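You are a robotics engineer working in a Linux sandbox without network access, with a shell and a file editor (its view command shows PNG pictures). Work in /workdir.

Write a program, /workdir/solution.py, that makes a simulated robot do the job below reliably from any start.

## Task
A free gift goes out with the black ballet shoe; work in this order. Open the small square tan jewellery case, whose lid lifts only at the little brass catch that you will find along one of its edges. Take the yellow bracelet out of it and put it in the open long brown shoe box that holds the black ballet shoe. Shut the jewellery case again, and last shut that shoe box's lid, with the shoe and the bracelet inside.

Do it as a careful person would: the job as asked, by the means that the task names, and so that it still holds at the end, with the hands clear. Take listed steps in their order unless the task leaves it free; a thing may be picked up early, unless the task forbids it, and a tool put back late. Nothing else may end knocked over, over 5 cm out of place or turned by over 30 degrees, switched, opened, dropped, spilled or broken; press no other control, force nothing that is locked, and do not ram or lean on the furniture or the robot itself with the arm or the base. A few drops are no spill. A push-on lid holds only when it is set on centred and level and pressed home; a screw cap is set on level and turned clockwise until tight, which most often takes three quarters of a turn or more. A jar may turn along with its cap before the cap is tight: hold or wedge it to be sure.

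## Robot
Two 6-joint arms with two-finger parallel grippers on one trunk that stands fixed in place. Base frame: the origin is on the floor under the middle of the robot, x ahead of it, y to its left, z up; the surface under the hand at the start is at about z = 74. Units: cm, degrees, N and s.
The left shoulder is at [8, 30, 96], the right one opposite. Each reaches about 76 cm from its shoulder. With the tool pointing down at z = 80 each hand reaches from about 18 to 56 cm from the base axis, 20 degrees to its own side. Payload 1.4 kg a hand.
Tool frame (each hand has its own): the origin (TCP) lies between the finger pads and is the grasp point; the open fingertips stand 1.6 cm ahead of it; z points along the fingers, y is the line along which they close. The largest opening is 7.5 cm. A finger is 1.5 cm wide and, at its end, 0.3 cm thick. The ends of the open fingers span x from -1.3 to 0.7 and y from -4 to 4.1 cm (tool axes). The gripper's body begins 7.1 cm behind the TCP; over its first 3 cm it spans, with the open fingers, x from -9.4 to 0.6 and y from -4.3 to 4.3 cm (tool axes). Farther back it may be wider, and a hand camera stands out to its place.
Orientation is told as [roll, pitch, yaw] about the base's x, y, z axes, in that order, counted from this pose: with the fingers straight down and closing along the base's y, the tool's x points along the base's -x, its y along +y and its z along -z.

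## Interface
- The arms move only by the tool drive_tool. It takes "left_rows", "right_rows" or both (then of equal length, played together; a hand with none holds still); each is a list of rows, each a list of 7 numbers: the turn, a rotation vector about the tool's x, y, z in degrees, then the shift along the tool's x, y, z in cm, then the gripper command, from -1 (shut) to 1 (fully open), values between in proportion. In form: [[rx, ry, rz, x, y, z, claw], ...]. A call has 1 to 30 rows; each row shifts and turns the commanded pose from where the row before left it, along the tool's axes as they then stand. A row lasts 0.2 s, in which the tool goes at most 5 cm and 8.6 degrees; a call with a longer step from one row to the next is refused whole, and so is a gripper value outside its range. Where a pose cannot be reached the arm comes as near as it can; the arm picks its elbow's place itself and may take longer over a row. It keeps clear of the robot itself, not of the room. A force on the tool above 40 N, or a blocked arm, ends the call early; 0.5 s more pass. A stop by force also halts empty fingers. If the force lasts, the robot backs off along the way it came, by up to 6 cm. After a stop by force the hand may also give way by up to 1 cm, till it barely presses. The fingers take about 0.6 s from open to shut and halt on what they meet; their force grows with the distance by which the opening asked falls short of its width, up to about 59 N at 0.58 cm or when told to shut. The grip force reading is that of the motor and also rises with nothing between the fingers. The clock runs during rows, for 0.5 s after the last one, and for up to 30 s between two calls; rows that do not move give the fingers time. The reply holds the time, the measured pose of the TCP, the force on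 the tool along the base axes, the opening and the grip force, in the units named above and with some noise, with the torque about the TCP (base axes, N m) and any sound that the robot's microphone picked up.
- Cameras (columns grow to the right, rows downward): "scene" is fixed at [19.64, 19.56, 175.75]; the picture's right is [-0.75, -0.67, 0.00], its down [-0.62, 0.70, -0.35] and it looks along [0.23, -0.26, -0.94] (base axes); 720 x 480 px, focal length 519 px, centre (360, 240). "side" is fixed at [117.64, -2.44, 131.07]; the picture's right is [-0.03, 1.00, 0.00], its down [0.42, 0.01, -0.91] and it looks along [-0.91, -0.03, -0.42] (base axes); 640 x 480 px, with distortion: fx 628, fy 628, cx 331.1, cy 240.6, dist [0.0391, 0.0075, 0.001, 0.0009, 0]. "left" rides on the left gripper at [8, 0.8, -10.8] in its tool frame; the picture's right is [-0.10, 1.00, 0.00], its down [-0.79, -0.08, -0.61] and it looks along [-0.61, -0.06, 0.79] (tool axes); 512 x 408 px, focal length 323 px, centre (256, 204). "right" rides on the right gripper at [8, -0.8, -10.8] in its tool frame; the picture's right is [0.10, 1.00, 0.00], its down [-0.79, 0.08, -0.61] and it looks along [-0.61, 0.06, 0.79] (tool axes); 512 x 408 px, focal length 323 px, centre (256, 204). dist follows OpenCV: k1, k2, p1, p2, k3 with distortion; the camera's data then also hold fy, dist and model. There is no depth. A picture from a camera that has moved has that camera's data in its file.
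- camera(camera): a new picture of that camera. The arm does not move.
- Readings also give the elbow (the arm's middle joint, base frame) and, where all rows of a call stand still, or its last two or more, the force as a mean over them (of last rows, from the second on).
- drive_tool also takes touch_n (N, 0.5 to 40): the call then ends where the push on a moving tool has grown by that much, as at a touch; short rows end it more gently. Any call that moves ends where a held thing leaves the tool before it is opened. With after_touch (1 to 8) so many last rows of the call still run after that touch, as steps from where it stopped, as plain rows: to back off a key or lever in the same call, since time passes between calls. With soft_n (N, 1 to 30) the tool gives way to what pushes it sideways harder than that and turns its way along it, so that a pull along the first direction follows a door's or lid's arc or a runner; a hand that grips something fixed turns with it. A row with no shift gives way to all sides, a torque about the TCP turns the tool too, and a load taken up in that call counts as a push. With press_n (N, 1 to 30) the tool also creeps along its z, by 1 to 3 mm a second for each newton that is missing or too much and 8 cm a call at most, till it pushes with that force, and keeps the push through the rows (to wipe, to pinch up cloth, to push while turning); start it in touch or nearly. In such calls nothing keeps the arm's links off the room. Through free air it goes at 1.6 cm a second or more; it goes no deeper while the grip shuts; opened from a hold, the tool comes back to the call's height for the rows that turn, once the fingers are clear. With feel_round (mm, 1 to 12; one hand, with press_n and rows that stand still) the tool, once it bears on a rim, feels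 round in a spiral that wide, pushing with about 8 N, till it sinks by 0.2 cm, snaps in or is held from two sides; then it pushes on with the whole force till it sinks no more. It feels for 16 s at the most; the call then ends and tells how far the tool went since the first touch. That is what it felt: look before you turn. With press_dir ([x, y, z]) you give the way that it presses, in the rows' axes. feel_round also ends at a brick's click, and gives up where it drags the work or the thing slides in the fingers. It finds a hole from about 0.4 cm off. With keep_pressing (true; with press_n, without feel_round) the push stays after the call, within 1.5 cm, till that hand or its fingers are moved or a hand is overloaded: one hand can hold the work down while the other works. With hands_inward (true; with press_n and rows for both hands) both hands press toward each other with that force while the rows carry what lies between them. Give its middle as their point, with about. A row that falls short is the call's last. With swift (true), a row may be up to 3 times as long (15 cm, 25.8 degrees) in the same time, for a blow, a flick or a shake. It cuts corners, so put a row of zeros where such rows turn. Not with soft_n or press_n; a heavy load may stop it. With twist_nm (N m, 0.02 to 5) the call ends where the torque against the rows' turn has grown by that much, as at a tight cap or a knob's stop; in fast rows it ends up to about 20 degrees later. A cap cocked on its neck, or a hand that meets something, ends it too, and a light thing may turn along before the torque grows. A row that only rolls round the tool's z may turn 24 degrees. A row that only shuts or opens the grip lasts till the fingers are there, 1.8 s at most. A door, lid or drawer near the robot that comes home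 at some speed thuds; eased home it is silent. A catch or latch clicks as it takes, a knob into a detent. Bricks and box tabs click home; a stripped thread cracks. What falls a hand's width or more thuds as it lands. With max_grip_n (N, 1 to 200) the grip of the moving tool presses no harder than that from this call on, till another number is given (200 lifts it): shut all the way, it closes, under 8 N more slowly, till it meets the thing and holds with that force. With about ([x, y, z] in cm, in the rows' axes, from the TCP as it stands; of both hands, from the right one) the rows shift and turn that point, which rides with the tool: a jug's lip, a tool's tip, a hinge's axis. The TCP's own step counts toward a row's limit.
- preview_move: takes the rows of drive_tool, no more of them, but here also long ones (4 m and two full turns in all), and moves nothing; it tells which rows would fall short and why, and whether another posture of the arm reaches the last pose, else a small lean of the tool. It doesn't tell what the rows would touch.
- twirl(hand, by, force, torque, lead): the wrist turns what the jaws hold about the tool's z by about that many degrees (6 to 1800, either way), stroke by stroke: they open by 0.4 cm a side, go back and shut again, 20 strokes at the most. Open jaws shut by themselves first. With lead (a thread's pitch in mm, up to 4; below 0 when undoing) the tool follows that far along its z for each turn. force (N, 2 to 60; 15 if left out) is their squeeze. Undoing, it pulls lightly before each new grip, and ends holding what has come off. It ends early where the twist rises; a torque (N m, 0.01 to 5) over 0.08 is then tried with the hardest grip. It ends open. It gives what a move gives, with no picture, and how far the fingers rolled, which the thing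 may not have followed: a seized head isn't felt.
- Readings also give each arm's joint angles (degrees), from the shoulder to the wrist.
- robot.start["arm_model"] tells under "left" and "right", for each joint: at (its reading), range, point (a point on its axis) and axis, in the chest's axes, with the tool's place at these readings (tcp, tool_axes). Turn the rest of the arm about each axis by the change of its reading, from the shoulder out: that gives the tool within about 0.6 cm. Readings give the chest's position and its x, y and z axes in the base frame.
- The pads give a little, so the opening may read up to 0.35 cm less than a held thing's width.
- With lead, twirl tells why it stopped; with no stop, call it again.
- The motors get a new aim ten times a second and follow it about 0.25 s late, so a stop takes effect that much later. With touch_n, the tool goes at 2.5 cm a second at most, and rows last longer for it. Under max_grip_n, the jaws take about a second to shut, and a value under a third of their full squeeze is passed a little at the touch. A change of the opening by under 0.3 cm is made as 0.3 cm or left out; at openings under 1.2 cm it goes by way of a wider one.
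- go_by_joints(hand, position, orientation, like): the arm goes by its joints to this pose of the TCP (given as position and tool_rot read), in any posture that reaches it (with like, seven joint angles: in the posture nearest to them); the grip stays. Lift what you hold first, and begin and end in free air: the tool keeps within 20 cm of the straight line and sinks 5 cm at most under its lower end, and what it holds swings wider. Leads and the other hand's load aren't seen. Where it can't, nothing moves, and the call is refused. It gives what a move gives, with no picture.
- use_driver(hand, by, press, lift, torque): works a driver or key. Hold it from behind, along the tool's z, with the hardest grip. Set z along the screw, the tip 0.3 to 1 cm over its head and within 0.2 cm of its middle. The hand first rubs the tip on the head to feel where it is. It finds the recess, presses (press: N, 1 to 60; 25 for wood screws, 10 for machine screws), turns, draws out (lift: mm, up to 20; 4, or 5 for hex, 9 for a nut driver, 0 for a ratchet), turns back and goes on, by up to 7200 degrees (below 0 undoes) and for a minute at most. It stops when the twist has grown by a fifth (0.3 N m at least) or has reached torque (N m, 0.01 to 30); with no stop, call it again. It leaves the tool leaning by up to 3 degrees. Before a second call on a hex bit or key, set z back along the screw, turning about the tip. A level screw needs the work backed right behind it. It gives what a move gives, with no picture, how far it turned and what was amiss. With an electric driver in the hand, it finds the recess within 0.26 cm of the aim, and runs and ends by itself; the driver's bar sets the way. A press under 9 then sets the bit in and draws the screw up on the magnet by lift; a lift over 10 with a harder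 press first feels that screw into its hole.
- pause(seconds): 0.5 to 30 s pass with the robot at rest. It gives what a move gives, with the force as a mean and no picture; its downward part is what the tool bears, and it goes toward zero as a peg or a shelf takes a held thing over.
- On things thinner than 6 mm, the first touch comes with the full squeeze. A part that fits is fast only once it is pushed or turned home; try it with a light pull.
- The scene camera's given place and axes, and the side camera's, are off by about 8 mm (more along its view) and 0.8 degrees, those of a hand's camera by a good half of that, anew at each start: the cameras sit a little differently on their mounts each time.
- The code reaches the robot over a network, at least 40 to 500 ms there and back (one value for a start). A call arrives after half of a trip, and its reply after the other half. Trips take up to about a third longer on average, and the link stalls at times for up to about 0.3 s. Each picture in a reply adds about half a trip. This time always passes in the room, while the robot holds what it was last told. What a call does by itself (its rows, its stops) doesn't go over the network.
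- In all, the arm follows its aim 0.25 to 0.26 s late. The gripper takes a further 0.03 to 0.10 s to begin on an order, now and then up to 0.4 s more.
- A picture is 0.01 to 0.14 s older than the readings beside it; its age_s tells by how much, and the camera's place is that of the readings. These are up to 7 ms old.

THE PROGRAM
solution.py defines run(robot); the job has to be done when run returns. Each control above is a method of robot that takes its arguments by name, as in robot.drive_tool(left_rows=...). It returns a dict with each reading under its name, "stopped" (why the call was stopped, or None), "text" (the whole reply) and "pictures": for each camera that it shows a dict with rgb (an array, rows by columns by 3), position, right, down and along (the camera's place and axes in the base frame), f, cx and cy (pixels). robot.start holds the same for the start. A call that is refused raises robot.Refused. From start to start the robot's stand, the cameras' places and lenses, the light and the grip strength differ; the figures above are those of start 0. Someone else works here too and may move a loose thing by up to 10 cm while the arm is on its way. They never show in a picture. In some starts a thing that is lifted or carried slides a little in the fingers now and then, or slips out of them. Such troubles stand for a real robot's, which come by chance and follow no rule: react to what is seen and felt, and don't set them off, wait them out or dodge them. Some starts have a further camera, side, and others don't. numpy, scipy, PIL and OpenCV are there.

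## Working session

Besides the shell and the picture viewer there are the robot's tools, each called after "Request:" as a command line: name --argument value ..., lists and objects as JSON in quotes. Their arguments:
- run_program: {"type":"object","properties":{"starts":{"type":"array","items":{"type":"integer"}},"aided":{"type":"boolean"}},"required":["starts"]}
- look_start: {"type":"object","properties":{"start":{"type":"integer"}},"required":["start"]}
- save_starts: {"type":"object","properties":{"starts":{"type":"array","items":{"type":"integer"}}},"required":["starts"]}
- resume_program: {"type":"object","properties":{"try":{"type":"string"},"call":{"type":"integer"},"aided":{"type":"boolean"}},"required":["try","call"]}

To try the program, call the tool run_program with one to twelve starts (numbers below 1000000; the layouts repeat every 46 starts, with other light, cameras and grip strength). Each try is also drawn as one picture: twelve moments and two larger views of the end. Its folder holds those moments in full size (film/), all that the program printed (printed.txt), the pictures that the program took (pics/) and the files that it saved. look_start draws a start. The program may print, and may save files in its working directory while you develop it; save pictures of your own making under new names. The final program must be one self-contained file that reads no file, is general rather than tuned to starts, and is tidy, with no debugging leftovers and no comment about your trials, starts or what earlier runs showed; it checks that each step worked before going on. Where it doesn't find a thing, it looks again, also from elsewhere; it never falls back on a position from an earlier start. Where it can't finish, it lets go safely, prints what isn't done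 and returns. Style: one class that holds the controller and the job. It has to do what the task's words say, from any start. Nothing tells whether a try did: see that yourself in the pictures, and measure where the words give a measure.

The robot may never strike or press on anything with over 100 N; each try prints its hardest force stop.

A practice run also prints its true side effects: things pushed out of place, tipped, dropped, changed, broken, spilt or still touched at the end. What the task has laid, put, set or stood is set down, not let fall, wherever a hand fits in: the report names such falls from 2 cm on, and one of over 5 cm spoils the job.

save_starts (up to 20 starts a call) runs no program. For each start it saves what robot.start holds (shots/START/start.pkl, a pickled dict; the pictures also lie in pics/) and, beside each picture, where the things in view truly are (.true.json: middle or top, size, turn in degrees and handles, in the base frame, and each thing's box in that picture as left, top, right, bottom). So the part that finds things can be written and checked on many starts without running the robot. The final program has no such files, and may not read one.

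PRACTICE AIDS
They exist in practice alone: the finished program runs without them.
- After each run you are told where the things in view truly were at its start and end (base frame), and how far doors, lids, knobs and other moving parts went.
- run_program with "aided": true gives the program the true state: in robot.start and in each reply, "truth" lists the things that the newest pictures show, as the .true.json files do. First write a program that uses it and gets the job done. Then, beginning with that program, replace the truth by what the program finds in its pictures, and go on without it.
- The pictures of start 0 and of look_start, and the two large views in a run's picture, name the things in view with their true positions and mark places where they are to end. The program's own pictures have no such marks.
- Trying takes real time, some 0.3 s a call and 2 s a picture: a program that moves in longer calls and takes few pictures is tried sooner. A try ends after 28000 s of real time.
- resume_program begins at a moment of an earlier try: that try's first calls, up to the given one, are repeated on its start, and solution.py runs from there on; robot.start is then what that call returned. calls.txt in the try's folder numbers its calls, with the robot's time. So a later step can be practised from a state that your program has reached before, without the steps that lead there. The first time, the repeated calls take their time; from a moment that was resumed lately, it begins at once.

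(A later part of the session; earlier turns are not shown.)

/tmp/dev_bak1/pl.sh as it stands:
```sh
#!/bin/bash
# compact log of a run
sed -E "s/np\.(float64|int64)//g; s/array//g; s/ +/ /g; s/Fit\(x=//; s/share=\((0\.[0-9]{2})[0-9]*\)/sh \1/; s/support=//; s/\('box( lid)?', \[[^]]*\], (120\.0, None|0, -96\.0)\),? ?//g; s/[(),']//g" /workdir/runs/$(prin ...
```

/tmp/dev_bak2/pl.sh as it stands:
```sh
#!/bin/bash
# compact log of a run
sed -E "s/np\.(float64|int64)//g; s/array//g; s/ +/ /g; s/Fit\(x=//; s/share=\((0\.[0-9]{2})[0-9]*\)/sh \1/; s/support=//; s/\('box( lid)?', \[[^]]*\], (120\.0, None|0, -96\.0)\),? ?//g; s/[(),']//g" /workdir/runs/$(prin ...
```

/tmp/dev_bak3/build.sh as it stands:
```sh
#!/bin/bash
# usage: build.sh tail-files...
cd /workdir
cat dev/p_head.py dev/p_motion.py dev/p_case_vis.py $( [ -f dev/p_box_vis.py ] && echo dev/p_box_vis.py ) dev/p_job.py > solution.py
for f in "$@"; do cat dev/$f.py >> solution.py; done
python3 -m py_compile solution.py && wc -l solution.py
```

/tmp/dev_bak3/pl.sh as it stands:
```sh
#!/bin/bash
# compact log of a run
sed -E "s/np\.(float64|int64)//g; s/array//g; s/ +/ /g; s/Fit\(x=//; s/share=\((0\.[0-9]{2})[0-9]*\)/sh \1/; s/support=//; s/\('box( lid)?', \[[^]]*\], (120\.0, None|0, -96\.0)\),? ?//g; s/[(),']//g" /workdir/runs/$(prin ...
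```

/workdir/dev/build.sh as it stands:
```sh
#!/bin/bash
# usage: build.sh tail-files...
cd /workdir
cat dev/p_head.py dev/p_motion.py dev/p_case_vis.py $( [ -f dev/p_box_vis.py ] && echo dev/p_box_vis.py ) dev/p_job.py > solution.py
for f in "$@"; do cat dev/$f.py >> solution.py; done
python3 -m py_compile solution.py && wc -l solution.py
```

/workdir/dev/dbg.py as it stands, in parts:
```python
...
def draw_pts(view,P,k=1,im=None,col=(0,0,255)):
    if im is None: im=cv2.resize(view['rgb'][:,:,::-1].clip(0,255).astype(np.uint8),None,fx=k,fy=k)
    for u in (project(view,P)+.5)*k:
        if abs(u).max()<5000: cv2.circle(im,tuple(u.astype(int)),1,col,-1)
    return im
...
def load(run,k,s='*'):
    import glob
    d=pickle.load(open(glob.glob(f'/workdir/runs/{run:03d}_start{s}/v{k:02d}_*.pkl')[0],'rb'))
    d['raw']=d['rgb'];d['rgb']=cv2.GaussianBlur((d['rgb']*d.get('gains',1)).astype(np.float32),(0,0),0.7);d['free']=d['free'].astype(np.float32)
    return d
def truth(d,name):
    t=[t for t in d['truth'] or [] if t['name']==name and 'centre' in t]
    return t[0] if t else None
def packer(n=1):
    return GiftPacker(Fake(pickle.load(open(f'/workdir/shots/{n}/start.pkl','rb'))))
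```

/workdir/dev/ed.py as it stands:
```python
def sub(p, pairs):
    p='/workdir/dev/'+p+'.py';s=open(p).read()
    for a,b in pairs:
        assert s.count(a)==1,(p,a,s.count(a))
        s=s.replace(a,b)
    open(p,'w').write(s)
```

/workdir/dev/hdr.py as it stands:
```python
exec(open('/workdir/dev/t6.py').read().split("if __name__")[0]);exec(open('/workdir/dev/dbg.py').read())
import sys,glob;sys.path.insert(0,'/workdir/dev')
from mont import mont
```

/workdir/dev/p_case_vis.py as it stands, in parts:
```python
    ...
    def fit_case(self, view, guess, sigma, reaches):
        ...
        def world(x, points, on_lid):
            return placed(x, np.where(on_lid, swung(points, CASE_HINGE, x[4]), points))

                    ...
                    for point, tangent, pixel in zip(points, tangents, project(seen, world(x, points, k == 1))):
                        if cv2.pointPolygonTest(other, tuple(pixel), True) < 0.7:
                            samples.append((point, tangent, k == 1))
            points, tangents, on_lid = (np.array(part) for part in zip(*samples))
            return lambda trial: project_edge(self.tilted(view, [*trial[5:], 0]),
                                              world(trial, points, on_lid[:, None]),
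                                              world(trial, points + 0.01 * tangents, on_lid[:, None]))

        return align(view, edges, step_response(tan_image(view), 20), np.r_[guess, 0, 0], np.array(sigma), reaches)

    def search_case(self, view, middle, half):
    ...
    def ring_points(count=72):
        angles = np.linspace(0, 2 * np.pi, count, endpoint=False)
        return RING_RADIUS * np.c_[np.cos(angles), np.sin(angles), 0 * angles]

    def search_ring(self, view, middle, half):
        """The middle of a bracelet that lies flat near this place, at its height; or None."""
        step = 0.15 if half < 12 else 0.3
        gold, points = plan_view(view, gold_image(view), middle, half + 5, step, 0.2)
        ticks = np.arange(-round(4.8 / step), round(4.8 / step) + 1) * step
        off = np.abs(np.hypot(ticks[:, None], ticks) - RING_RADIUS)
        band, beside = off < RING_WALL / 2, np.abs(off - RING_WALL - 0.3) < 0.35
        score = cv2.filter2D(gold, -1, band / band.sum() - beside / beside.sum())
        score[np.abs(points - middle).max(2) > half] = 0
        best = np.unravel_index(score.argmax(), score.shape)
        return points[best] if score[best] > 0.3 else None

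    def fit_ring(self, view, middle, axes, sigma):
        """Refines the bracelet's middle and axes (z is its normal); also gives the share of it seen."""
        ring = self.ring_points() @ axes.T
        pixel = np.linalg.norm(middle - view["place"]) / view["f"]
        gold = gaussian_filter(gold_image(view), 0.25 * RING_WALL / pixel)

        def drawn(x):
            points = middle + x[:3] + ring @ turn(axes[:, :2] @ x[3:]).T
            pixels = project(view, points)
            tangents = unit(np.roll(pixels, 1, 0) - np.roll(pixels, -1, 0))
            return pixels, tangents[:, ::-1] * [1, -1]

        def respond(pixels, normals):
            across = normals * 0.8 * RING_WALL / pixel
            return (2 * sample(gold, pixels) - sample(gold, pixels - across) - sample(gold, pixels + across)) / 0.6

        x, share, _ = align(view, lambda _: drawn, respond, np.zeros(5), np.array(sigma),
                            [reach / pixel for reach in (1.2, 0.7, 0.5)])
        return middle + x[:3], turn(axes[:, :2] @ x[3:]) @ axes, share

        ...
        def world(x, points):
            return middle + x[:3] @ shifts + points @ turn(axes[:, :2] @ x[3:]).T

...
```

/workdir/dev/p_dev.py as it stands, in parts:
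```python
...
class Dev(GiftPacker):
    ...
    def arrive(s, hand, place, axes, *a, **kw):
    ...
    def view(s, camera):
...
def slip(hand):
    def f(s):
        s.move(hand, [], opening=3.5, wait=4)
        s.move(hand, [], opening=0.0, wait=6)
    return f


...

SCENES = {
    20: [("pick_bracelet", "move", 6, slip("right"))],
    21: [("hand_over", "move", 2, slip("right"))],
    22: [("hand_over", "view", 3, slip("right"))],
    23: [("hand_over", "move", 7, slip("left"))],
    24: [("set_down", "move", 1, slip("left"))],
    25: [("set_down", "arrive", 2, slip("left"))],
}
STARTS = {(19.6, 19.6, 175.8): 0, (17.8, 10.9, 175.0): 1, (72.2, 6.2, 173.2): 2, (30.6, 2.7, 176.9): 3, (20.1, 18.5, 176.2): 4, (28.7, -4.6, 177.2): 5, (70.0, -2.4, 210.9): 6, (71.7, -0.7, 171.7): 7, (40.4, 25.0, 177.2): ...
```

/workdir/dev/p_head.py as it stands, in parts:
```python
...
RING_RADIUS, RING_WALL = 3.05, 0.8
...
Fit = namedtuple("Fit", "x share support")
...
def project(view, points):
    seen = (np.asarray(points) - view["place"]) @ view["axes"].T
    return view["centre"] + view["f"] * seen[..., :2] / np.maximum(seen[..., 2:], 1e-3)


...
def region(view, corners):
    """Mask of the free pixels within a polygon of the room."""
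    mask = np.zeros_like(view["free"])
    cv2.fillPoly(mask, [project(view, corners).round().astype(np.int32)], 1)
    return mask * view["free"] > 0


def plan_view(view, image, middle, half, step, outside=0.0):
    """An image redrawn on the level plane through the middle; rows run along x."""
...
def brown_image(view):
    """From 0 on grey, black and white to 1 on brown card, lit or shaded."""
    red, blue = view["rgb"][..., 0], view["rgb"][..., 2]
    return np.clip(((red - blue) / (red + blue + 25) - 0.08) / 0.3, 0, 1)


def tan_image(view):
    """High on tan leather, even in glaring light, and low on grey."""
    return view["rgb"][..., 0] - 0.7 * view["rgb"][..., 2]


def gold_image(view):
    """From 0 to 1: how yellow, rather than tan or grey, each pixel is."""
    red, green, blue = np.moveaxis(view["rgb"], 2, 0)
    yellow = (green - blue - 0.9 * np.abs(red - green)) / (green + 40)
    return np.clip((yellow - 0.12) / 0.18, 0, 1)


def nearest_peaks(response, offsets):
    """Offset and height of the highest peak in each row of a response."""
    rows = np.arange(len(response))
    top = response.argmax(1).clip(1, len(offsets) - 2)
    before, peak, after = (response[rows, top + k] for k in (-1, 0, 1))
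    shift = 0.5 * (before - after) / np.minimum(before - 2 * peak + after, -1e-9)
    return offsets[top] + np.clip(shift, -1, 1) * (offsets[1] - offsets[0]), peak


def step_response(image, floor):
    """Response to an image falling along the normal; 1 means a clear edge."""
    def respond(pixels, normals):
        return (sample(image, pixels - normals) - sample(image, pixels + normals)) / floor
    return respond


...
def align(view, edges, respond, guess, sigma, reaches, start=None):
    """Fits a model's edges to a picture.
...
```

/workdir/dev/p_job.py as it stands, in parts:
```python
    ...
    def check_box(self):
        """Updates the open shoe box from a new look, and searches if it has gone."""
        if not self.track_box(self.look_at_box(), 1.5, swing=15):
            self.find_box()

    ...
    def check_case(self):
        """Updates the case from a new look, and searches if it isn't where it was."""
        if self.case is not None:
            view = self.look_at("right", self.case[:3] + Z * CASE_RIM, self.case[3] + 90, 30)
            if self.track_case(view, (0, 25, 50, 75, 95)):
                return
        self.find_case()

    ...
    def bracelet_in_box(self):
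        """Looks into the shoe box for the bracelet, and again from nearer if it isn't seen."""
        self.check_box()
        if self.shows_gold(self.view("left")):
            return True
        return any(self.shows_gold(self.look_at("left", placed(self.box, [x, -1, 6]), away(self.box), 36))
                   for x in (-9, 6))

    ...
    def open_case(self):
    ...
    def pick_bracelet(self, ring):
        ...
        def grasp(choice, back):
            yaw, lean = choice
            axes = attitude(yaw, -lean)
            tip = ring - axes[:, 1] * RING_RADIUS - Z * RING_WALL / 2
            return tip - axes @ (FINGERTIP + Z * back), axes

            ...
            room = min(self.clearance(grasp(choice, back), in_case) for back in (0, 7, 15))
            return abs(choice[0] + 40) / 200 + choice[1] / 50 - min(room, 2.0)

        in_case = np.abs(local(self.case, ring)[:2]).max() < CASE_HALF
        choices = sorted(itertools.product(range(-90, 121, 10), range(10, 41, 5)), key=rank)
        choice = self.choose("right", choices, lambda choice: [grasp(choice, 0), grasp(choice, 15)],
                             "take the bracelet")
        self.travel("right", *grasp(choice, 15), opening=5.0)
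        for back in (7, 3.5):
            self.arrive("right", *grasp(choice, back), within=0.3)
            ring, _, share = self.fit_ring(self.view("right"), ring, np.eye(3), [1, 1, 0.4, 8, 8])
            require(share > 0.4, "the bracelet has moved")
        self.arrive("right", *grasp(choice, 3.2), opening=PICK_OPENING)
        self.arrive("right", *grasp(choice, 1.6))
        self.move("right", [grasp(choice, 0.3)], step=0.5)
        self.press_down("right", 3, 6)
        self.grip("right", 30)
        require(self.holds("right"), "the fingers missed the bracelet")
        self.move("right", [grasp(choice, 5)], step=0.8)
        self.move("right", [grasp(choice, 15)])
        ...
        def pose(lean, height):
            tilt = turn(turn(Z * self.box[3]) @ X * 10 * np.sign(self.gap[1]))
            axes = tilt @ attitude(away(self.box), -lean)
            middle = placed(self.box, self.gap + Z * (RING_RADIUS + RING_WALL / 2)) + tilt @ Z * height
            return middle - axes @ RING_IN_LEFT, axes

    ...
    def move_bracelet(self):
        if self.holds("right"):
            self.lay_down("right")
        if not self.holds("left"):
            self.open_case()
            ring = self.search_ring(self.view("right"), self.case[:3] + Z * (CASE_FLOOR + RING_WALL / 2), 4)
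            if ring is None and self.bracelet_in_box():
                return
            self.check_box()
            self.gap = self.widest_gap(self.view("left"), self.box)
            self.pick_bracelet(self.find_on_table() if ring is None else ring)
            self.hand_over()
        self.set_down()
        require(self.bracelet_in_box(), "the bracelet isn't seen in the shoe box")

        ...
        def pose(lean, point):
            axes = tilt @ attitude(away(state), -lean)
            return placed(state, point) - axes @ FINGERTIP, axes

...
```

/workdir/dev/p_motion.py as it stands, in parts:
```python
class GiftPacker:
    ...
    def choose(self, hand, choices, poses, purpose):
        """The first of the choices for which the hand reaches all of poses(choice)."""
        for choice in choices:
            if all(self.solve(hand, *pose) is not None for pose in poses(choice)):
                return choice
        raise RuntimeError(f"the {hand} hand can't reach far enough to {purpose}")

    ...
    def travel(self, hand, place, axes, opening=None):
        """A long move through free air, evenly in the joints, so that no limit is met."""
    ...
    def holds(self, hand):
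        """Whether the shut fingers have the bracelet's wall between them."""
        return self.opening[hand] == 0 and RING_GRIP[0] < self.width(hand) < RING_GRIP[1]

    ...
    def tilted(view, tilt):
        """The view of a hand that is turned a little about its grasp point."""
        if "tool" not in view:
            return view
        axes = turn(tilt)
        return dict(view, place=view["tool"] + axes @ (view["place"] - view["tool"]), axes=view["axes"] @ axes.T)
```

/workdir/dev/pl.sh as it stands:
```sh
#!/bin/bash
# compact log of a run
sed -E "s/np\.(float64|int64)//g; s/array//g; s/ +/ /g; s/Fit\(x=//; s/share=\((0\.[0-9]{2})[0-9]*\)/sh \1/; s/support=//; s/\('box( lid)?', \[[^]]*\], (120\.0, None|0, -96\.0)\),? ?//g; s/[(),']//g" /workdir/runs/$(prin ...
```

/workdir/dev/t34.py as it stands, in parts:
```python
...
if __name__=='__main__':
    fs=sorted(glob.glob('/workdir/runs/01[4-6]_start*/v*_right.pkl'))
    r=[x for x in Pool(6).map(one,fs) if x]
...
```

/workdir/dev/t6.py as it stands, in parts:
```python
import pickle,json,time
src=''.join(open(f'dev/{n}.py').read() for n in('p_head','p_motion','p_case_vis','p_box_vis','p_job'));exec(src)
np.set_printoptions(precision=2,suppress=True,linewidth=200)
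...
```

```bash
cd /workdir/dev; cat ed.py; python3 - <<'E'
from ed import sub
sub('p_head',[
('''    """Mask of the free pixels within a polygon of the room."""
    mask = np.zeros_like(view["free"])
    cv2.fillPoly(mask, [project(view, corners).round().astype(np.int32)], 1)
''','''    """Mask of the free pixels that a convex shape in the room covers."""
    mask = np.zeros_like(view["free"])
    cv2.fillConvexPoly(mask, cv2.convexHull(project(view, corners).round().astype(np.int32)), 1)
'''),
('''def nearest_peaks(''','''def ring_image(view):
    """An image in which the bracelet stands out as a ridge, on lining, table or card."""
    return (gold_image(view) + (view["rgb"][..., 1] - view["rgb"][..., 2]) / 50) / 2


def nearest_peaks('''),
])
sub('p_case_vis',[
('''        return align(view, edges, step_response(tan_image(view), 20), np.r_[guess, 0, 0], np.array(sigma), reaches)
''','''        tan = tan_image(view)
        x, share, support = align(view, edges, step_response(tan, 20), np.r_[guess, 0, 0], np.array(sigma), reaches)
        # The base of an open case has the outline of a shut one, so the tan area covered counts too.
        seen = self.tilted(view, [*x[5:], 0])
        covered = region(seen, world(x, base, False)) | region(seen, world(x, lid, True))
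        return Fit(x, share, support + np.clip((tan[covered] - 48) / 15, -1, 1).sum() / 100)
'''),
('''        gold, points = plan_view(view, gold_image(view), middle, half + 5, step, 0.2)
        ticks = np.arange(-round(4.8 / step), round(4.8 / step) + 1) * step
        off = np.abs(np.hypot(ticks[:, None], ticks) - RING_RADIUS)
        band, beside = off < RING_WALL / 2, np.abs(off - RING_WALL - 0.3) < 0.35
        score = cv2.filter2D(gold, -1, band / band.sum() - beside / beside.sum())
        score[np.abs(points - middle).max(2) > half] = 0
        best = np.unravel_index(score.argmax(), score.shape)
        return points[best] if score[best] > 0.3 else None
''','''        plan, points = plan_view(view, ring_image(view), middle, half + 5, step, np.nan)
        ridges = []
        for point in self.ring_points(36)[:, :2] / step:
            inside, wall, outside = (np.roll(plan, -np.round(point * k).astype(int), (0, 1)) for k in (0.72, 1, 1.28))
            ridges.append(np.clip((wall - np.maximum(inside, outside)) / 0.15, 0, 1))
        share = np.nansum(ridges, 0) / np.maximum(np.isfinite(ridges).sum(0), 30)
        share[np.abs(points - middle).max(2) > half] = 0
        best = np.unravel_index(share.argmax(), share.shape)
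        return points[best] if share[best] > 0.62 else None
'''),
('''        gold = gaussian_filter(gold_image(view), 0.25 * RING_WALL / pixel)
''','''        gold = gaussian_filter(ring_image(view), 0.25 * RING_WALL / pixel)
'''),
])
sub('p_job',[
('(0, 25, 50, 75, 95)','range(0, 101, 12)'),
])
E
cd /workdir
cat > dev/t39.py <<'E'
exec(open('/workdir/dev/hdr.py').read())
g=packer(0)
new=ring_image
rows=[]
for f in sorted(glob.glob('/workdir/runs/01[45]_start*/v*_right.pkl')):
    d=pickle.load(open(f,'rb'))
    if d['step'][-1:] not in(['pick_bracelet'],['hand_over']) or not d['truth']: continue
    d['rgb']=cv2.GaussianBlur((d['rgb']*d['gains']).astype(np.float32),(0,0),0.7);d['free']=d['free'].astype(np.float32)
    t=truth(d,'bracelet')
    if t is None or (d['step'][-1]=='hand_over' and t['centre'][2]<80): continue
    place,tool=d['poses']['right'];o=[]
    for ring_image in (gold_image,new):
        if d['step'][-1]=='pick_bracelet':
            m,a,s=g.fit_ring(d,np.array(t['centre'])+[.3,-.3,0],np.eye(3),[1,1,.4,8,8]);o+=[*(m-t['centre']),s]
        else:
            if t['centre'][2]<95: A=tool.T
            m,a,s=g.fit_ring(d,place+tool@[0,RING_RADIUS,1.],tool@A,[.6,.6,.6,15,15]);o+=[*((m-place)@tool),s]
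    print(f[14:],d['step'][-1][0],np.array(o))
E
python3 dev/t39.py | sed 's/_start/:/; s/_right.pkl//'
```

```text
def sub(p, pairs):
    p='/workdir/dev/'+p+'.py';s=open(p).read()
    for a,b in pairs:
        assert s.count(a)==1,(p,a,s.count(a))
        s=s.replace(a,b)
    open(p,'w').write(s)
014:13/v13 p [ 0.06 -0.22 -0.36  0.94  0.02 -0.19 -0.33  0.94]
014:13/v14 p [ 0.09  0.01 -0.48  0.86  0.05  0.03 -0.43  0.88]
014:13/v15 h [0.02 2.84 0.9  0.74 0.   2.86 0.91 0.81]
014:13/v17 h [0.13 2.87 0.88 0.71 0.14 2.9  0.86 0.75]
014:18/v13 p [ 0.63 -0.07 -0.09  0.94  0.55 -0.02  0.01  0.94]
014:18/v14 p [ 0.6  -0.04 -0.21  0.7   0.49  0.   -0.09  0.67]
014:18/v15 h [-0.08  2.76  1.    0.61 -0.12  2.78  1.11  0.59]
014:18/v17 h [-0.04  2.89  0.9   0.68  0.01  2.88  0.85  0.66]
014:19/v13 p [ 0.12 -0.54 -0.29  0.92  0.08 -0.5  -0.24  0.9 ]
014:19/v14 p [ 0.26 -0.46 -0.33  0.72  0.22 -0.43 -0.28  0.74]
014:19/v15 h [-0.05  2.76  0.96  0.64 -0.07  2.76  0.99  0.67]
014:19/v17 h [-0.08  2.88  1.08  0.54 -0.08  2.95  1.16  0.56]
014:8/v13 p [ 0.45 -0.69 -0.36  0.93  0.41 -0.65 -0.31  0.9 ]
014:8/v14 p [ 0.59 -0.5  -0.41  0.71  0.53 -0.46 -0.35  0.7 ]
014:8/v15 h [0.08 2.85 1.13 0.69 0.09 2.83 1.12 0.73]
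014:8/v17 h [0.34 2.74 0.74 0.62 0.24 2.86 0.95 0.7 ]
015:20/v13 p [ 0.15 -0.16 -0.27  0.99  0.12 -0.13 -0.24  0.96]
015:20/v14 p [ 0.22 -0.21 -0.35  0.91  0.19 -0.19 -0.3   0.91]
015:20/v19 p [ 0.23 -0.22 -0.31  0.78  0.2  -0.2  -0.3   0.83]
015:20/v20 p [ 0.28 -0.17 -0.34  0.74  0.23 -0.15 -0.28  0.88]
015:20/v21 h [0.49 2.84 1.11 0.75 0.56 2.77 0.93 0.76]
015:20/v23 h [0.71 2.75 0.86 0.65 0.64 2.88 1.08 0.63]
015:21/v13 p [ 0.39 -0.68 -0.4   0.9   0.34 -0.64 -0.34  0.89]
015:21/v14 p [ 0.44 -0.58 -0.49  0.67  0.41 -0.56 -0.47  0.68]
015:21/v15 h [-0.09  2.76  0.99  0.64 -0.15  2.78  1.09  0.69]
015:22/v13 p [0.14 0.12 0.05 0.96 0.11 0.14 0.08 0.94]
015:22/v14 p [ 0.27  0.04 -0.05  0.76  0.22  0.07  0.03  0.72]
015:22/v15 h [-0.14  2.89  1.15  0.58 -0.12  2.89  1.14  0.72]
015:23/v13 p [ 0.43 -0.22 -0.03  0.97  0.39 -0.19  0.03  0.97]
015:23/v14 p [ 0.53 -0.21 -0.09  0.75  0.49 -0.18 -0.02  0.75]
015:23/v15 h [-0.11  2.73  0.99  0.56 -0.16  2.75  1.08  0.58]
015:23/v17 h [-0.05  2.79  0.95  0.41 -0.14  2.96  1.2   0.57]
015:24/v13 p [ 0.06 -0.05 -0.11  0.92  0.06 -0.05 -0.14  0.9 ]
015:24/v14 p [ 0.12 -0.15 -0.2   0.77  0.11 -0.15 -0.2   0.8 ]
015:24/v15 h [-0.1   2.79  1.1   0.57 -0.11  2.78  1.16  0.57]
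015:24/v17 h [-0.04  2.74  0.96  0.55 -0.03  2.8   1.05  0.63]
015:25/v13 p [ 0.13  0.08 -0.13  0.89  0.12  0.09 -0.11  0.9 ]
015:25/v14 p [ 0.22  0.04 -0.18  0.8   0.19  0.06 -0.13  0.83]
015:25/v15 h [0.06 2.87 0.8  0.67 0.02 2.88 0.87 0.85]
015:25/v17 h [0.04 2.94 0.98 0.64 0.02 2.99 1.01 0.76]
```

```bash
cd /workdir/dev; python3 - <<'E'
from ed import sub
sub('p_job',[
('''        for back in (7, 3.5):
            self.arrive("right", *grasp(choice, back), within=0.3)
            ring, _, share = self.fit_ring(self.view("right"), ring, np.eye(3), [1, 1, 0.4, 8, 8])
''','''        for back in (15, 7, 3.5):
            self.arrive("right", *grasp(choice, back), within=0.3)
            view = self.view("right")
            near = self.search_ring(view, ring, back / 4)
            ring, _, share = self.fit_ring(view, ring if near is None else near, np.eye(3), [1, 1, 0.4, 8, 8])
'''),
('''        self.check_box()
        lean = self.choose("left", range(10, 41, 5), lambda lean: [pose(lean, 0), pose(lean, 13)], "lower the bracelet")
        self.travel("left", *pose(lean, 13))
        for height in (11.5, 6):
''','''        lean = self.choose("left", range(10, 41, 5), lambda lean: [pose(lean, 0), pose(lean, 22)], "lower the bracelet")
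        self.travel("left", *pose(lean, 22))
        for height in (22, 11.5, 6):
'''),
('''        if not self.holds("left"):
            self.open_case()
''','''        if self.holds("left"):
            self.check_box()
        else:
            self.open_case()
'''),
])
s=open('p_dev.py').read()
a=s.index('SCENES = {');b=s.index('STARTS = {')
s=s[:a]+'''SCENES = {
    21: [("hand_over", "move", 2, slip("right"))],
    22: [("hand_over", "view", 3, slip("right"))],
    23: [("hand_over", "move", 7, slip("left"))],
    26: [("set_down", "move", 1, slip("left"))],
}
'''+s[b:]
open('p_dev.py','w').write(s)
E
cd ..; dev/build.sh p_dev
cat > dev/rr.sh <<'E'
#!/bin/bash
# recovery log of one start
/workdir/dev/pl.sh $1 $2 | grep -E "^==|HOOK|Trouble|search_ring|fit_ring|TEXT|PRESS|^Done|^Not|VIEW.*brac" | sed -E 's/.*VIEW ([0-9]+).*(bracelet \[[^]]*\] [0-9]+).*/V\1 \2/; s/ \[\[.*\]\]//' | uniq -f1 | cut -c1-90 | tr '\n' '|'; echo
E
chmod +x dev/rr.sh
```

```text
1335 solution.py
```

Request:
run_program --starts '[21,22,23,26]' --aided true

```text
start 21: the program ran to its end; ended at 278 s after 169 calls; force stops 0; side effects: none; picture: runs/017_start21/film.png
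truly, at the start (base frame, cm): jewelry case lid middle [48.0, -20.1, 78.0], turned to -0.0 degrees (shut 0.0, open 100.0); long shoe box top [41.9, 16.2, 74.3], turned -96.0 degrees; long shoe box lid middle [41.0, 6.4, 90.6], turned to 120.0 degrees (shut 0.0, open 150.0); slide sandal middle [44.9, 30.4, 87.5], turned -91.0 degrees; narrow shoe box lid middle [47.3, 30.6, 84.2], turned to -0.0 degrees (shut 0.0, open 150.0); jewelry case middle [48.0, -20.0, 75.4], turned 0.0 degrees; narrow shoe box middle [47.3, 29.9, 79.1], turned -93.0 degrees; long shoe box middle [41.1, 16.3, 79.1], turned -96.0 degrees; ballet shoe middle [41.9, 15.9, 77.4], turned -90.0 degrees; sneaker middle [49.3, 44.9, 92.8], turned -87.0 degrees; small carton lid middle [50.8, 48.2, 86.8], turned to -0.0 degrees (shut 0.0, open 150.0); small carton middle [50.8, 49.0, 80.3], turned -89.0 degrees; ballet shoe middle [57.0, 57.6, 90.9], turned -88.0 degrees; UV shoe sanitizer middle [83.2, -41.0, 81.7], turned -90.0 degrees; wash dish middle [80.0, -22.0, 76.3], turned -90.0 degrees
truly, at the end (base frame, cm): jewelry case lid middle [48.5, -17.7, 78.0], turned to -0.0 degrees (shut 0.0, open 100.0); long shoe box lid middle [42.0, 16.9, 84.3], turned to -0.0 degrees (shut 0.0, open 150.0); jewelry case middle [48.5, -17.7, 75.4], turned 2.0 degrees; slide sandal middle [44.9, 30.4, 87.5], turned -91.0 degrees; long shoe box middle [41.1, 16.3, 79.1], turned -95.0 degrees; narrow shoe box lid middle [47.3, 30.6, 84.2], turned to -0.0 degrees (shut 0.0, open 150.0); ballet shoe middle [41.9, 15.9, 77.4], turned -90.0 degrees; narrow shoe box middle [47.3, 29.9, 79.1], turned -93.0 degrees; wash dish middle [80.0, -22.0, 76.3], turned -90.0 degrees; UV shoe sanitizer middle [83.2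, -41.0, 81.7], turned -90.0 degrees; sneaker middle [49.3, 44.9, 92.8], turned -87.0 degrees; worn shoe box lid middle [73.0, 5.2, 84.2], turned to -0.0 degrees (shut 0.0, open 150.0); UV shoe sanitizer lid middle [86.8, -41.0, 90.4], turned to -0.0 degrees (shut 0.0, open 105.0); small carton lid middle [50.8, 48.2, 86.8], turned to -0.0 degrees (shut 0.0, open 150.0); jewelled sandal middle [74.2, 7.5, 86.7], turned -96.0 degrees; worn shoe box middle [73.8, 7.4, 79.1], turned -96.0 degrees
truly, parts that move: jewelry case lid turns from 0 (shut) to 100 (open) degrees: -0 at the start, -0 to 94.3 on the way, -0 at the end; long shoe box lid turns from 0 (shut) to 150 (open) degrees: 120 at the start, -0 to 120.1 on the way, -0 at the end; narrow shoe box lid turns from 0 (shut) to 150 (open) degrees: -0 at the start, -0 to -0 on the way, -0 at the end; small carton lid turns from 0 (shut) to 150 (open) degrees: -0 at the start, -0 to -0 on the way, -0 at the end; worn shoe box lid turns from 0 (shut) to 150 (open) degrees: -0 at the start, -0 to -0 on the way, -0 at the end; UV shoe sanitizer lid turns from 0 (shut) to 105 (open) degrees: -0 at the start, -0 to -0 on the way, -0 at the end; UV shoe sanitizer start key slides from 0 (shut) to 5 (open) mm: -0 at the start, -0 to -0 on the way, -0 at the end
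t87.4 move_bracelet: the bracelet slipped out of the right hand
t125.2 move_bracelet: the fingers missed the bracelet
Done: the bracelet is in the shoe box, and both lids are shut.

start 22: the program ran to its end; ended at 346 s after 192 calls; force stops 0; side effects: none; picture: runs/017_start22/film.png
truly, at the start (base frame, cm): jewelry case lid middle [53.0, -15.1, 78.0], turned to -0.0 degrees (shut 0.0, open 100.0); long shoe box top [46.9, 21.2, 74.3], turned -96.0 degrees; long shoe box lid middle [46.0, 11.4, 90.6], turned to 120.0 degrees (shut 0.0, open 150.0); slide sandal middle [49.9, 35.4, 87.5], turned -91.0 degrees; narrow shoe box lid middle [52.3, 35.6, 84.2], turned to -0.0 degrees (shut 0.0, open 150.0); long shoe box middle [46.1, 21.3, 79.1], turned -96.0 degrees; ballet shoe middle [46.9, 20.9, 77.4], turned -90.0 degrees; narrow shoe box middle [52.3, 34.9, 79.1], turned -93.0 degrees; jewelry case middle [53.0, -15.0, 75.4], turned 0.0 degrees; sneaker middle [54.3, 49.9, 92.8], turned -87.0 degrees; small carton lid middle [55.8, 53.2, 86.8], turned to -0.0 degrees (shut 0.0, open 150.0); small carton middle [55.8, 54.0, 80.3], turned -89.0 degrees; UV shoe sanitizer start key middle [69.4, -42.0, 79.6], slid to -0.0 (shut 0.0, open 0.5); jewelled sandal middle [79.2, 12.5, 86.7], turned -96.0 degrees; worn shoe box lid middle [78.0, 10.2, 84.2], turned to -0.0 degrees (shut 0.0, open 150.0); worn shoe box middle [78.8, 12.4, 79.1], turned -96.0 degrees
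truly, at the end (base frame, cm): jewelry case lid middle [53.0, -15.5, 78.0], turned to -0.0 degrees (shut 0.0, open 100.0); long shoe box lid middle [47.0, 21.9, 84.3], turned to -0.0 degrees (shut 0.0, open 150.0); jewelry case middle [53.0, -15.4, 75.4], turned 1.0 degrees; slide sandal middle [49.9, 35.4, 87.5], turned -91.0 degrees; long shoe box middle [46.1, 21.3, 79.1], turned -96.0 degrees; UV shoe sanitizer start key middle [69.4, -42.0, 79.6], slid to -0.0 (shut 0.0, open 0.5); ballet shoe middle [46.9, 20.9, 77.4], turned -90.0 degrees; narrow shoe box lid middle [52.3, 35.6, 84.2], turned to -0.0 degrees (shut 0.0, open 150.0); narrow shoe box middle [52.3, 34.9, 79.1], turned -93.0 degrees; wash dish middle [85.0, -17.0, 76.3], turned -90.0 degrees; sneaker middle [54.3, 49.9, 92.8], turned -87.0 degrees; UV shoe sanitizer middle [88.2, -36.0, 81.7], turned -90.0 degrees; worn shoe box lid middle [78.0, 10.2, 84.2], turned to -0.0 degrees (shut 0.0, open 150.0); small carton lid middle [55.8, 53.2, 86.8], turned to -0.0 degrees (shut 0.0, open 150.0); UV shoe sanitizer lid middle [91.8, -36.0, 90.4], turned to -0.0 degrees (shut 0.0, open 105.0); jewelled sandal middle [79.2, 12.5, 86.7], turned -96.0 degrees
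truly, parts that move: jewelry case lid turns from 0 (shut) to 100 (open) degrees: -0 at the start, -0 to 94 on the way, -0 at the end; long shoe box lid turns from 0 (shut) to 150 (open) degrees: 120 at the start, -0 to 120.1 on the way, -0 at the end; narrow shoe box lid turns from 0 (shut) to 150 (open) degrees: -0 at the start, -0 to -0 on the way, -0 at the end; small carton lid turns from 0 (shut) to 150 (open) degrees: -0 at the start, -0 to -0 on the way, -0 at the end; UV shoe sanitizer start key slides from 0 (shut) to 5 (open) mm: -0 at the start, -0 to -0 on the way, -0 at the end; worn shoe box lid turns from 0 (shut) to 150 (open) degrees: -0 at the start, -0 to -0 on the way, -0 at the end; UV shoe sanitizer lid turns from 0 (shut) to 105 (open) degrees: -0 at the start, -0 to -0 on the way, -0 at the end
t107.0 move_bracelet: the left hand doesn't see the bracelet
t168.5 move_bracelet: the bracelet wasn't found
Done: the bracelet is in the shoe box, and both lids are shut.

start 23: the program ran to its end; ended at 380 s after 225 calls; force stops 0; side effects: none; picture: runs/017_start23/film.png
truly, at the start (base frame, cm): jewelry case lid middle [53.0, -20.1, 78.0], turned to -0.0 degrees (shut 0.0, open 100.0); long shoe box top [46.9, 16.2, 74.3], turned -96.0 degrees; long shoe box lid middle [46.0, 6.4, 90.6], turned to 120.0 degrees (shut 0.0, open 150.0); slide sandal middle [49.9, 30.4, 87.5], turned -91.0 degrees; narrow shoe box lid middle [52.3, 30.6, 84.2], turned to -0.0 degrees (shut 0.0, open 150.0); narrow shoe box middle [52.3, 29.9, 79.1], turned -93.0 degrees; long shoe box middle [46.1, 16.3, 79.1], turned -96.0 degrees; ballet shoe middle [46.9, 15.9, 77.4], turned -90.0 degrees; jewelry case middle [53.0, -20.0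, 75.4], turned 0.0 degrees; sneaker middle [54.3, 44.9, 92.8], turned -87.0 degrees; small carton lid middle [55.8, 48.2, 86.8], turned to -0.0 degrees (shut 0.0, open 150.0); small carton middle [55.8, 49.0, 80.3], turned -89.0 degrees; UV shoe sanitizer start key middle [69.4, -47.0, 79.6], slid to -0.0 (shut 0.0, open 0.5); jewelled sandal middle [79.2, 7.5, 86.7], turned -96.0 degrees
truly, at the end (base frame, cm): jewelry case lid middle [53.1, -20.1, 78.0], turned to -0.0 degrees (shut 0.0, open 100.0); long shoe box top [47.1, 16.2, 74.3], turned -95.0 degrees; long shoe box lid middle [47.1, 16.9, 84.3], turned to -0.0 degrees (shut 0.0, open 150.0); jewelry case middle [53.1, -20.0, 75.4], turned 1.0 degrees; slide sandal middle [49.9, 30.4, 87.5], turned -91.0 degrees; long shoe box middle [46.2, 16.3, 79.1], turned -95.0 degrees; ballet shoe middle [47.1, 16.0, 77.4], turned -90.0 degrees; narrow shoe box lid middle [52.3, 30.6, 84.2], turned to -0.0 degrees (shut 0.0, open 150.0); narrow shoe box middle [52.3, 29.9, 79.1], turned -93.0 degrees; UV shoe sanitizer middle [88.2, -41.0, 81.7], turned -90.0 degrees; sneaker middle [54.3, 44.9, 92.8], turned -87.0 degrees; UV shoe sanitizer lid middle [91.8, -41.0, 90.4], turned to -0.0 degrees (shut 0.0, open 105.0); worn shoe box lid middle [78.0, 5.2, 84.2], turned to -0.0 degrees (shut 0.0, open 150.0); small carton lid middle [55.8, 48.2, 86.8], turned to -0.0 degrees (shut 0.0, open 150.0); jewelled sandal middle [79.2, 7.5, 86.7], turned -96.0 degrees
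truly, parts that move: jewelry case lid turns from 0 (shut) to 100 (open) degrees: -0 at the start, -0 to 92.1 on the way, -0 at the end; long shoe box lid turns from 0 (shut) to 150 (open) degrees: 120 at the start, -0 to 120 on the way, -0 at the end; narrow shoe box lid turns from 0 (shut) to 150 (open) degrees: -0 at the start, -0 to -0 on the way, -0 at the end; small carton lid turns from 0 (shut) to 150 (open) degrees: -0 at the start, -0 to -0 on the way, -0 at the end; UV shoe sanitizer start key slides from 0 (shut) to 5 (open) mm: -0 at the start, -0 to -0 on the way, -0 at the end; worn shoe box lid turns from 0 (shut) to 150 (open) degrees: -0 at the start, -0 to -0 on the way, -0 at the end; UV shoe sanitizer lid turns from 0 (shut) to 105 (open) degrees: -0 at the start, -0 to -0 on the way, -0 at the end
t114.4 move_bracelet: the bracelet slipped out of the left hand
t176.2 move_bracelet: the left hand doesn't see the bracelet
t202.7 move_bracelet: stopped in row 10 (right hand): the held thing left the tool; the commanded pose is now th
Done: the bracelet is in the shoe box, and both lids are shut.

start 26: the program ran to its end; ended at 335 s after 161 calls; force stops 0; side effects: bracelet was dropped, not set down; bracelet was let fall 25 cm into its place; picture: runs/017_start26/film.png
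truly, at the start (base frame, cm): jewelry case lid middle [53.0, -15.1, 78.0], turned to -0.0 degrees (shut 0.0, open 100.0); long shoe box top [46.9, 21.2, 74.3], turned -96.0 degrees; long shoe box lid middle [46.0, 11.4, 90.6], turned to 120.0 degrees (shut 0.0, open 150.0); slide sandal middle [49.9, 35.4, 87.5], turned -91.0 degrees; narrow shoe box lid middle [52.3, 35.6, 84.2], turned to -0.0 degrees (shut 0.0, open 150.0); long shoe box middle [46.1, 21.3, 79.1], turned -96.0 degrees; ballet shoe middle [46.9, 20.9, 77.4], turned -90.0 degrees; narrow shoe box middle [52.3, 34.9, 79.1], turned -93.0 degrees; jewelry case middle [53.0, -15.0, 75.4], turned 0.0 degrees; sneaker middle [54.3, 49.9, 92.8], turned -87.0 degrees; small carton lid middle [55.8, 53.2, 86.8], turned to -0.0 degrees (shut 0.0, open 150.0); small carton middle [55.8, 54.0, 80.3], turned -89.0 degrees; UV shoe sanitizer start key middle [69.4, -42.0, 79.6], slid to -0.0 (shut 0.0, open 0.5); jewelled sandal middle [79.2, 12.5, 86.7], turned -96.0 degrees; worn shoe box lid middle [78.0, 10.2, 84.2], turned to -0.0 degrees (shut 0.0, open 150.0); worn shoe box middle [78.8, 12.4, 79.1], turned -96.0 degrees
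truly, at the end (base frame, cm): jewelry case lid middle [52.9, -15.2, 78.0], turned to -0.0 degrees (shut 0.0, open 100.0); long shoe box lid middle [47.0, 21.9, 84.3], turned to -0.0 degrees (shut 0.0, open 150.0); jewelry case middle [52.9, -15.1, 75.4], turned -1.0 degrees; UV shoe sanitizer start key middle [69.4, -42.0, 79.6], slid to -0.0 (shut 0.0, open 0.5); slide sandal middle [49.9, 35.4, 87.5], turned -91.0 degrees; long shoe box middle [46.1, 21.2, 79.1], turned -95.0 degrees; ballet shoe middle [46.9, 20.9, 77.4], turned -90.0 degrees; narrow shoe box lid middle [52.3, 35.6, 84.2], turned to -0.0 degrees (shut 0.0, open 150.0); narrow shoe box middle [52.3, 34.9, 79.1], turned -93.0 degrees; UV shoe sanitizer middle [88.2, -36.0, 81.7], turned -90.0 degrees; sneaker middle [54.3, 49.9, 92.8], turned -87.0 degrees; UV shoe sanitizer lid middle [91.8, -36.0, 90.4], turned to -0.0 degrees (shut 0.0, open 105.0); worn shoe box lid middle [78.0, 10.2, 84.2], turned to -0.0 degrees (shut 0.0, open 150.0); small carton lid middle [55.8, 53.2, 86.8], turned to -0.0 degrees (shut 0.0, open 150.0); jewelled sandal middle [79.2, 12.5, 86.7], turned -96.0 degrees
truly, parts that move: jewelry case lid turns from 0 (shut) to 100 (open) degrees: -0 at the start, -0 to 95.3 on the way, -0 at the end; long shoe box lid turns from 0 (shut) to 150 (open) degrees: 120 at the start, -0 to 120.1 on the way, -0 at the end; narrow shoe box lid turns from 0 (shut) to 150 (open) degrees: -0 at the start, -0 to -0 on the way, -0 at the end; small carton lid turns from 0 (shut) to 150 (open) degrees: -0 at the start, -0 to -0 on the way, -0 at the end; UV shoe sanitizer start key slides from 0 (shut) to 5 (open) mm: -0 at the start, -0 to -0 on the way, -0 at the end; worn shoe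 box lid turns from 0 (shut) to 150 (open) degrees: -0 at the start, -0 to -0 on the way, -0 at the end; UV shoe sanitizer lid turns from 0 (shut) to 105 (open) degrees: -0 at the start, -0 to -0 on the way, -0 at the end
t111.4 move_bracelet: the left hand missed the bracelet
t249.8 move_bracelet: the bracelet slipped out of the left hand
Done: the bracelet is in the shoe box, and both lids are shut.
```

```bash
cd /workdir; dev/pl.sh 17 26 | awk '/== pick_bracelet/{p=1} p{print} /== check_case/{if(p&&n++>0)exit}' | sed -E 's/case lid \[[^]]*\] [0-9.]+ None//; s/ case \[[^]]*\].*//' | cut -c1-190 | head -75
```

```text
== pick_bracelet
 -> choose -40 15
 #34 t71.0 r [ 47.6 -14.5 90.5] err [-0.1 0. -0.1] 0.4 F [ 2. 0. -1.] w 5.0 0.1 
 #35 arrive r x1 [ 47.65 -14.52 90.71] err [-0.01 -0.03 0.07] w 5.0
 VIEW 13 #36 right [ bracelet [52.8 -15.2 74.9] 0 -91.0
 -> search_ring [ 52.33 -14.74 75.03]
 -> fit_ring [ 52.43 -14.79 74.97] [[ 1.  0.  0.07] [ 0.  1.  -0.03] [-0.07 0.03 1. ]] 0.8611111111111112
 #37 arrive r x1 [ 49.09 -15.62 82.95] err [0.24 0.15 0.1 ] w 5.0
 VIEW 14 #38 right [ bracelet [52.8 -15.2 74.9] 0 -91.0
 -> search_ring [ 52.58 -14.49 74.97]
 -> fit_ring [ 52.61 -14.72 75.01] [[ 1.  0.  0.07] [ 0.  1.  -0.01] [-0.07 0.01 1. ]] 0.875
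 #39 arrive r x1 [ 49.74 -16.29 79.46] err [ 0.02 -0.01 -0.05] w 5.0
 VIEW 15 #40 right [ bracelet [52.8 -15.2 74.9] 0 -91.0
 -> search_ring [ 52.58 -14.44 75.01]
 -> fit_ring [ 52.67 -14.74 74.9 ] [[ 1.  0.  0.07] [ 0.  1.  -0.01] [-0.07 0.01 1. ]] 0.7272727272727273
 #42 arrive r x2 [ 49.92 -16.39 79.11] err [ 0.08 -0.04 -0.01] w 2.18
 #45 arrive r x3 [ 50.06 -16.62 77.51] err [-0.1 -0. -0.06] w 2.18
 #46 t83.9 r [ 50.8 -16.7 76.8] err [0.4 0.1 0.4] 0.8 F [-1. -0. 1.] w 2.18 0.1 
 #47 t86.0 PRESS r [ 50.9 -16.7 76.4] err [ 0.1 0. -0.4] 0.2 F [-5. -1. 5.] w 2.22 0.3 
 #48 t88.7 r [ 51. -16.8 76.4] err [ 0.1 -0.1 0. ] 0.2 F [-6. -1. 5.] w 0.89 33.1 
 #49 t90.8 r [ 49. -16.3 79.3] err [-0.5 -0.2 -1.5] 1.2 F [ 2. -0. -2.] w 0.89 33.6 
 #50 t92.7 r [ 47.7 -14.5 90.8] err [ 0.2 -0.1 0.3] 0.4 F [-0. -1. -3.] w 0.89 33.2 
== hand_over
 VIEW 16 #51 right [ bracelet [50.3 -13.3 89.2] 1 -101.0
 -> fit_ring [ 49.76 -12.5  89.75] [[ 1.  0.  0.07] [ 0.  1.  -0.05] [-0.07 0.05 1. ]] 0.5932203389830508
 -> measure_held [-0.02 2.86 1.16] [[-0.72 0.6  -0.35] [ 0.64 0.77 0.01] [ 0.27 -0.21 -0.94]]
 -> choose 5 -45 30
 #52 t97.5 l [ 38.4 12. 105.1] err [-0.2 -0.2 0.2] 0.5 F [-2. -0. 0.] w 5.99 0.1 
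 VIEW 17 #53 left [ bracelet [50.4 -13.3 89.2] 1 -101.0
 #54 t103.0 r [ 43.3 1.2 101.3] err [-0.3 0. -0.1] 0.3 F [5. 2. 2.] w 0.81 30.4 
 VIEW 18 #55 right [ bracelet [43.6 3.8 100.5] 39 -45.0
 -> fit_ring [ 42.61 4.24 101.57] [[ 0.39 -0.79 -0.48] [ 0.73 0.58 -0.36] [ 0.56 -0.21 0.8 ]] 0.5818181818181818
 -> measure_held [0.07 2.9  1.11] [[-0.72 0.67 -0.2 ] [ 0.64 0.75 0.18] [ 0.27 0.  -0.96]]
 VIEW 19 #56 left [ bracelet [43.6 3.8 100.5] 39 -45.0
 -> fit_offered_ring [43.79 5.13 99.86] [[ 0.36 -0.84 -0.42] [ 0.7  0.54 -0.47] [ 0.62 -0.12 0.78]] 0.6190476190476191
 #57 arrive l x1 [ 41.28 10.13 101.24] err [ 0. 0.19 -0.21] w 5.99
 #58 arrive l x1 [ 42.59 7.32 100.51] err [ 0.11 -0.04 -0.01] w 5.99
 #59 t111.4 l [ 42.8 7.2 100.6] err [ 0.3 -0.1 0.1] 0.4 F [-2. 2. 0.] w 0.0 8.7 
Trouble: the left hand missed the bracelet
== back_off
== park
 #60 t112.8 l [ 40.6 11.7 102.6] err [-0.2 0.1 0.4] 0.5 F [ 3. -2. -0.] w 0.0 8.3 
 #61 t114.3 r [ 40.6 -1.7 104.6] err [ 0.2 -0.1 0.3] 0.6 F [3. 4. 1.] w 0.67 42.7 
 #62 t117.9 l [ 30. 31.9 108.3] err [-0.1 -0.1 0.3] 0.3 F [-4. -2. -4.] w 0.0 8.2 
 #63 t122.5 r [ 29.8 -31.7 108.1] err [-0.2 0.3 0.1] 0.3 F [-0. 2. -4.] w 0.67 42.0 
== move_bracelet
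== lay_down
 -> choose 15
 #64 t125.5 r [ 48.6 -30.8 90.6] err [ 0.4 0. -0.2] 0.3 F [ 1. -1. 0.] w 0.67 42.5 
 #65 t131.5 PRESS r [ 49.4 -30.8 83.1] err [ 0.7 0. -7.5] 0.4 F [-1. -0. 1.] w 0.67 42.4 
 #66 t137.4 PRESS r [ 49.7 -30.7 76. ] err [ 0.3 0.1 -7.1] 0.0 F [-2. -0. 4.] w 0.67 42.3 
 #67 t143.2 PRESS r [ 49.7 -30.7 76. ] err [ 0. -0. -0.] 0.0 F [-1. -0. 6.] w 0.67 43.0 
 #68 t145.1 r [ 50. -30.8 75.9] err [ 0.3 -0. -0.1] 0.6 F [-3. -0. 6.] w 2.55 0.3 
== park
 #69 t147.8 r [ 43.7 -31.1 96.4] err [-0.3 -0.4 -0.6] 1.1 F [-1. -0. -3.] w 2.55 0.0 
 #70 t150.1 r [ 29.9 -31.9 108.2] err [-0.1 0.1 0.2] 1.0 F [ 2. -0. 3.] w 2.55 0.1 
== open_case
== check_case
 -> choose 0 10 0
 #72 t158.2 r [ 53.3 -23.2 91.3] err [-0.1 -0.1 -0.4] 0.9 F [-10. -3. -2.] w 7.51 0.1 
 VIEW 20 #73 right [ bracelet [50.5 -27.9 74.4] 0 -71.0
 -> fit_case [ 52.49 -13.91 73.39 2.89 -3.08 0.72 -0.01] sh 0.92 218.64282989501953
 -> fit_case [ 52.46 -13.95 73.22 2.83 -2.16 0.35 0.12] sh 0.94 218.1162872314453
 -> fit_case [ 52.45 -13.96 73.16 2.81 -1.78 0.22 0.15] sh 0.94 218.07628631591797
 -> fit_case [ 52.45 -13.98 73.11 2.81 -1.48 0.12 0.13] sh 0.93 216.91098022460938
 -> fit_case [ 52.47 -14.23 74.41 2.8  90.39 1.38 0.17] sh 0.69 337.37388610839844
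 -> fit_case [ 52.5  -14.62 74.28 2.79 95.79 -0.05 0.06] sh 0.80 373.33802795410156
 -> fit_case [ 52.5  -14.63 74.28 2.79 95.82 -0.07 0.06] sh 0.81 374.58802795410156
 -> fit_case [ 52.5  -14.63 74.27 2.79 95.85 -0.08 0.05] sh 0.81 374.30348205566406
 -> fit_case [ 52.5  -14.63 74.27 2.79 95.88 -0.08 0.06] sh 0.81 375.55348205566406
 -> track_case True
 VIEW 21 #74 right [ bracelet [50.5 -27.9 74.4] 0 -71.0
 -> search_ring None
== bracelet_in_box
== check_box
```

```bash
cd /workdir; cat > dev/t40.py <<'E'
exec(open('/workdir/dev/hdr.py').read())
g=packer(0)
ims=[]
d=load(17,19,26)
R=g.ring_points()
im=draw_pts(d,np.array([43.79,5.13,99.86])+R@np.array([[ 0.36,-0.84,-0.42],[ 0.7,0.54,-0.47],[ 0.62,-0.12,0.78]]).T,2)
im=draw_pts(d,np.array([42.61,4.24,101.57])+R@np.array([[ 0.39,-0.79,-0.48],[ 0.73,0.58,-0.36],[ 0.56,-0.21,0.8]]).T,2,im,(255,0,0))
ims.append(im)
print(d['poses']['left'],d['place'],d['skew'])
b=load(17,17,26)
changed = np.clip(np.abs(d["rgb"] - b["rgb"]).max(2) / 12 - 1, 0, 1)
glint = np.clip((d["rgb"][..., 1] - 150) / 40, 0, 1)
shape = changed * np.maximum(brown_image(d), glint)
ims.append(cv2.resize(cv2.cvtColor((shape*255).astype(np.uint8),8),None,fx=2,fy=2))
cv2.imwrite('dev/m1.png',np.hstack([i[150:700,200:850] for i in ims]))
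E
python3 dev/t40.py;  dev/pl.sh 17 26 | grep -E "calibrate" | head -12
```

```text
(array([ 38.51,  11.96, 105.11]), array([[-0.86,  0.3 ,  0.42],
       [-0.24,  0.49, -0.84],
       [-0.46, -0.82, -0.35]])) [ 27.26  19.72 104.54] {'left': array([[ 0.99, -0.01, -0.1 ],
       [ 0.01,  1.  ,  0.06],
       [ 0.1 , -0.06,  0.99]]), 'right': array([[ 1.  ,  0.  ,  0.05],
       [-0.  ,  1.  ,  0.01],
       [-0.05, -0.01,  1.  ]])}
 -> calibrate [ 0.04 0.12 -0.24 -0.17 -0.4  0.3 ] sh 0.89 99.0
 -> calibrate [-0.19 -0.28 -0.09 -0.52 -0.26 0.2 ] sh 0.95 107.75
 -> calibrate [ 0.02 0.11 -0.24 -0.08 -0.25 0.18] sh 0.99 112.75
```

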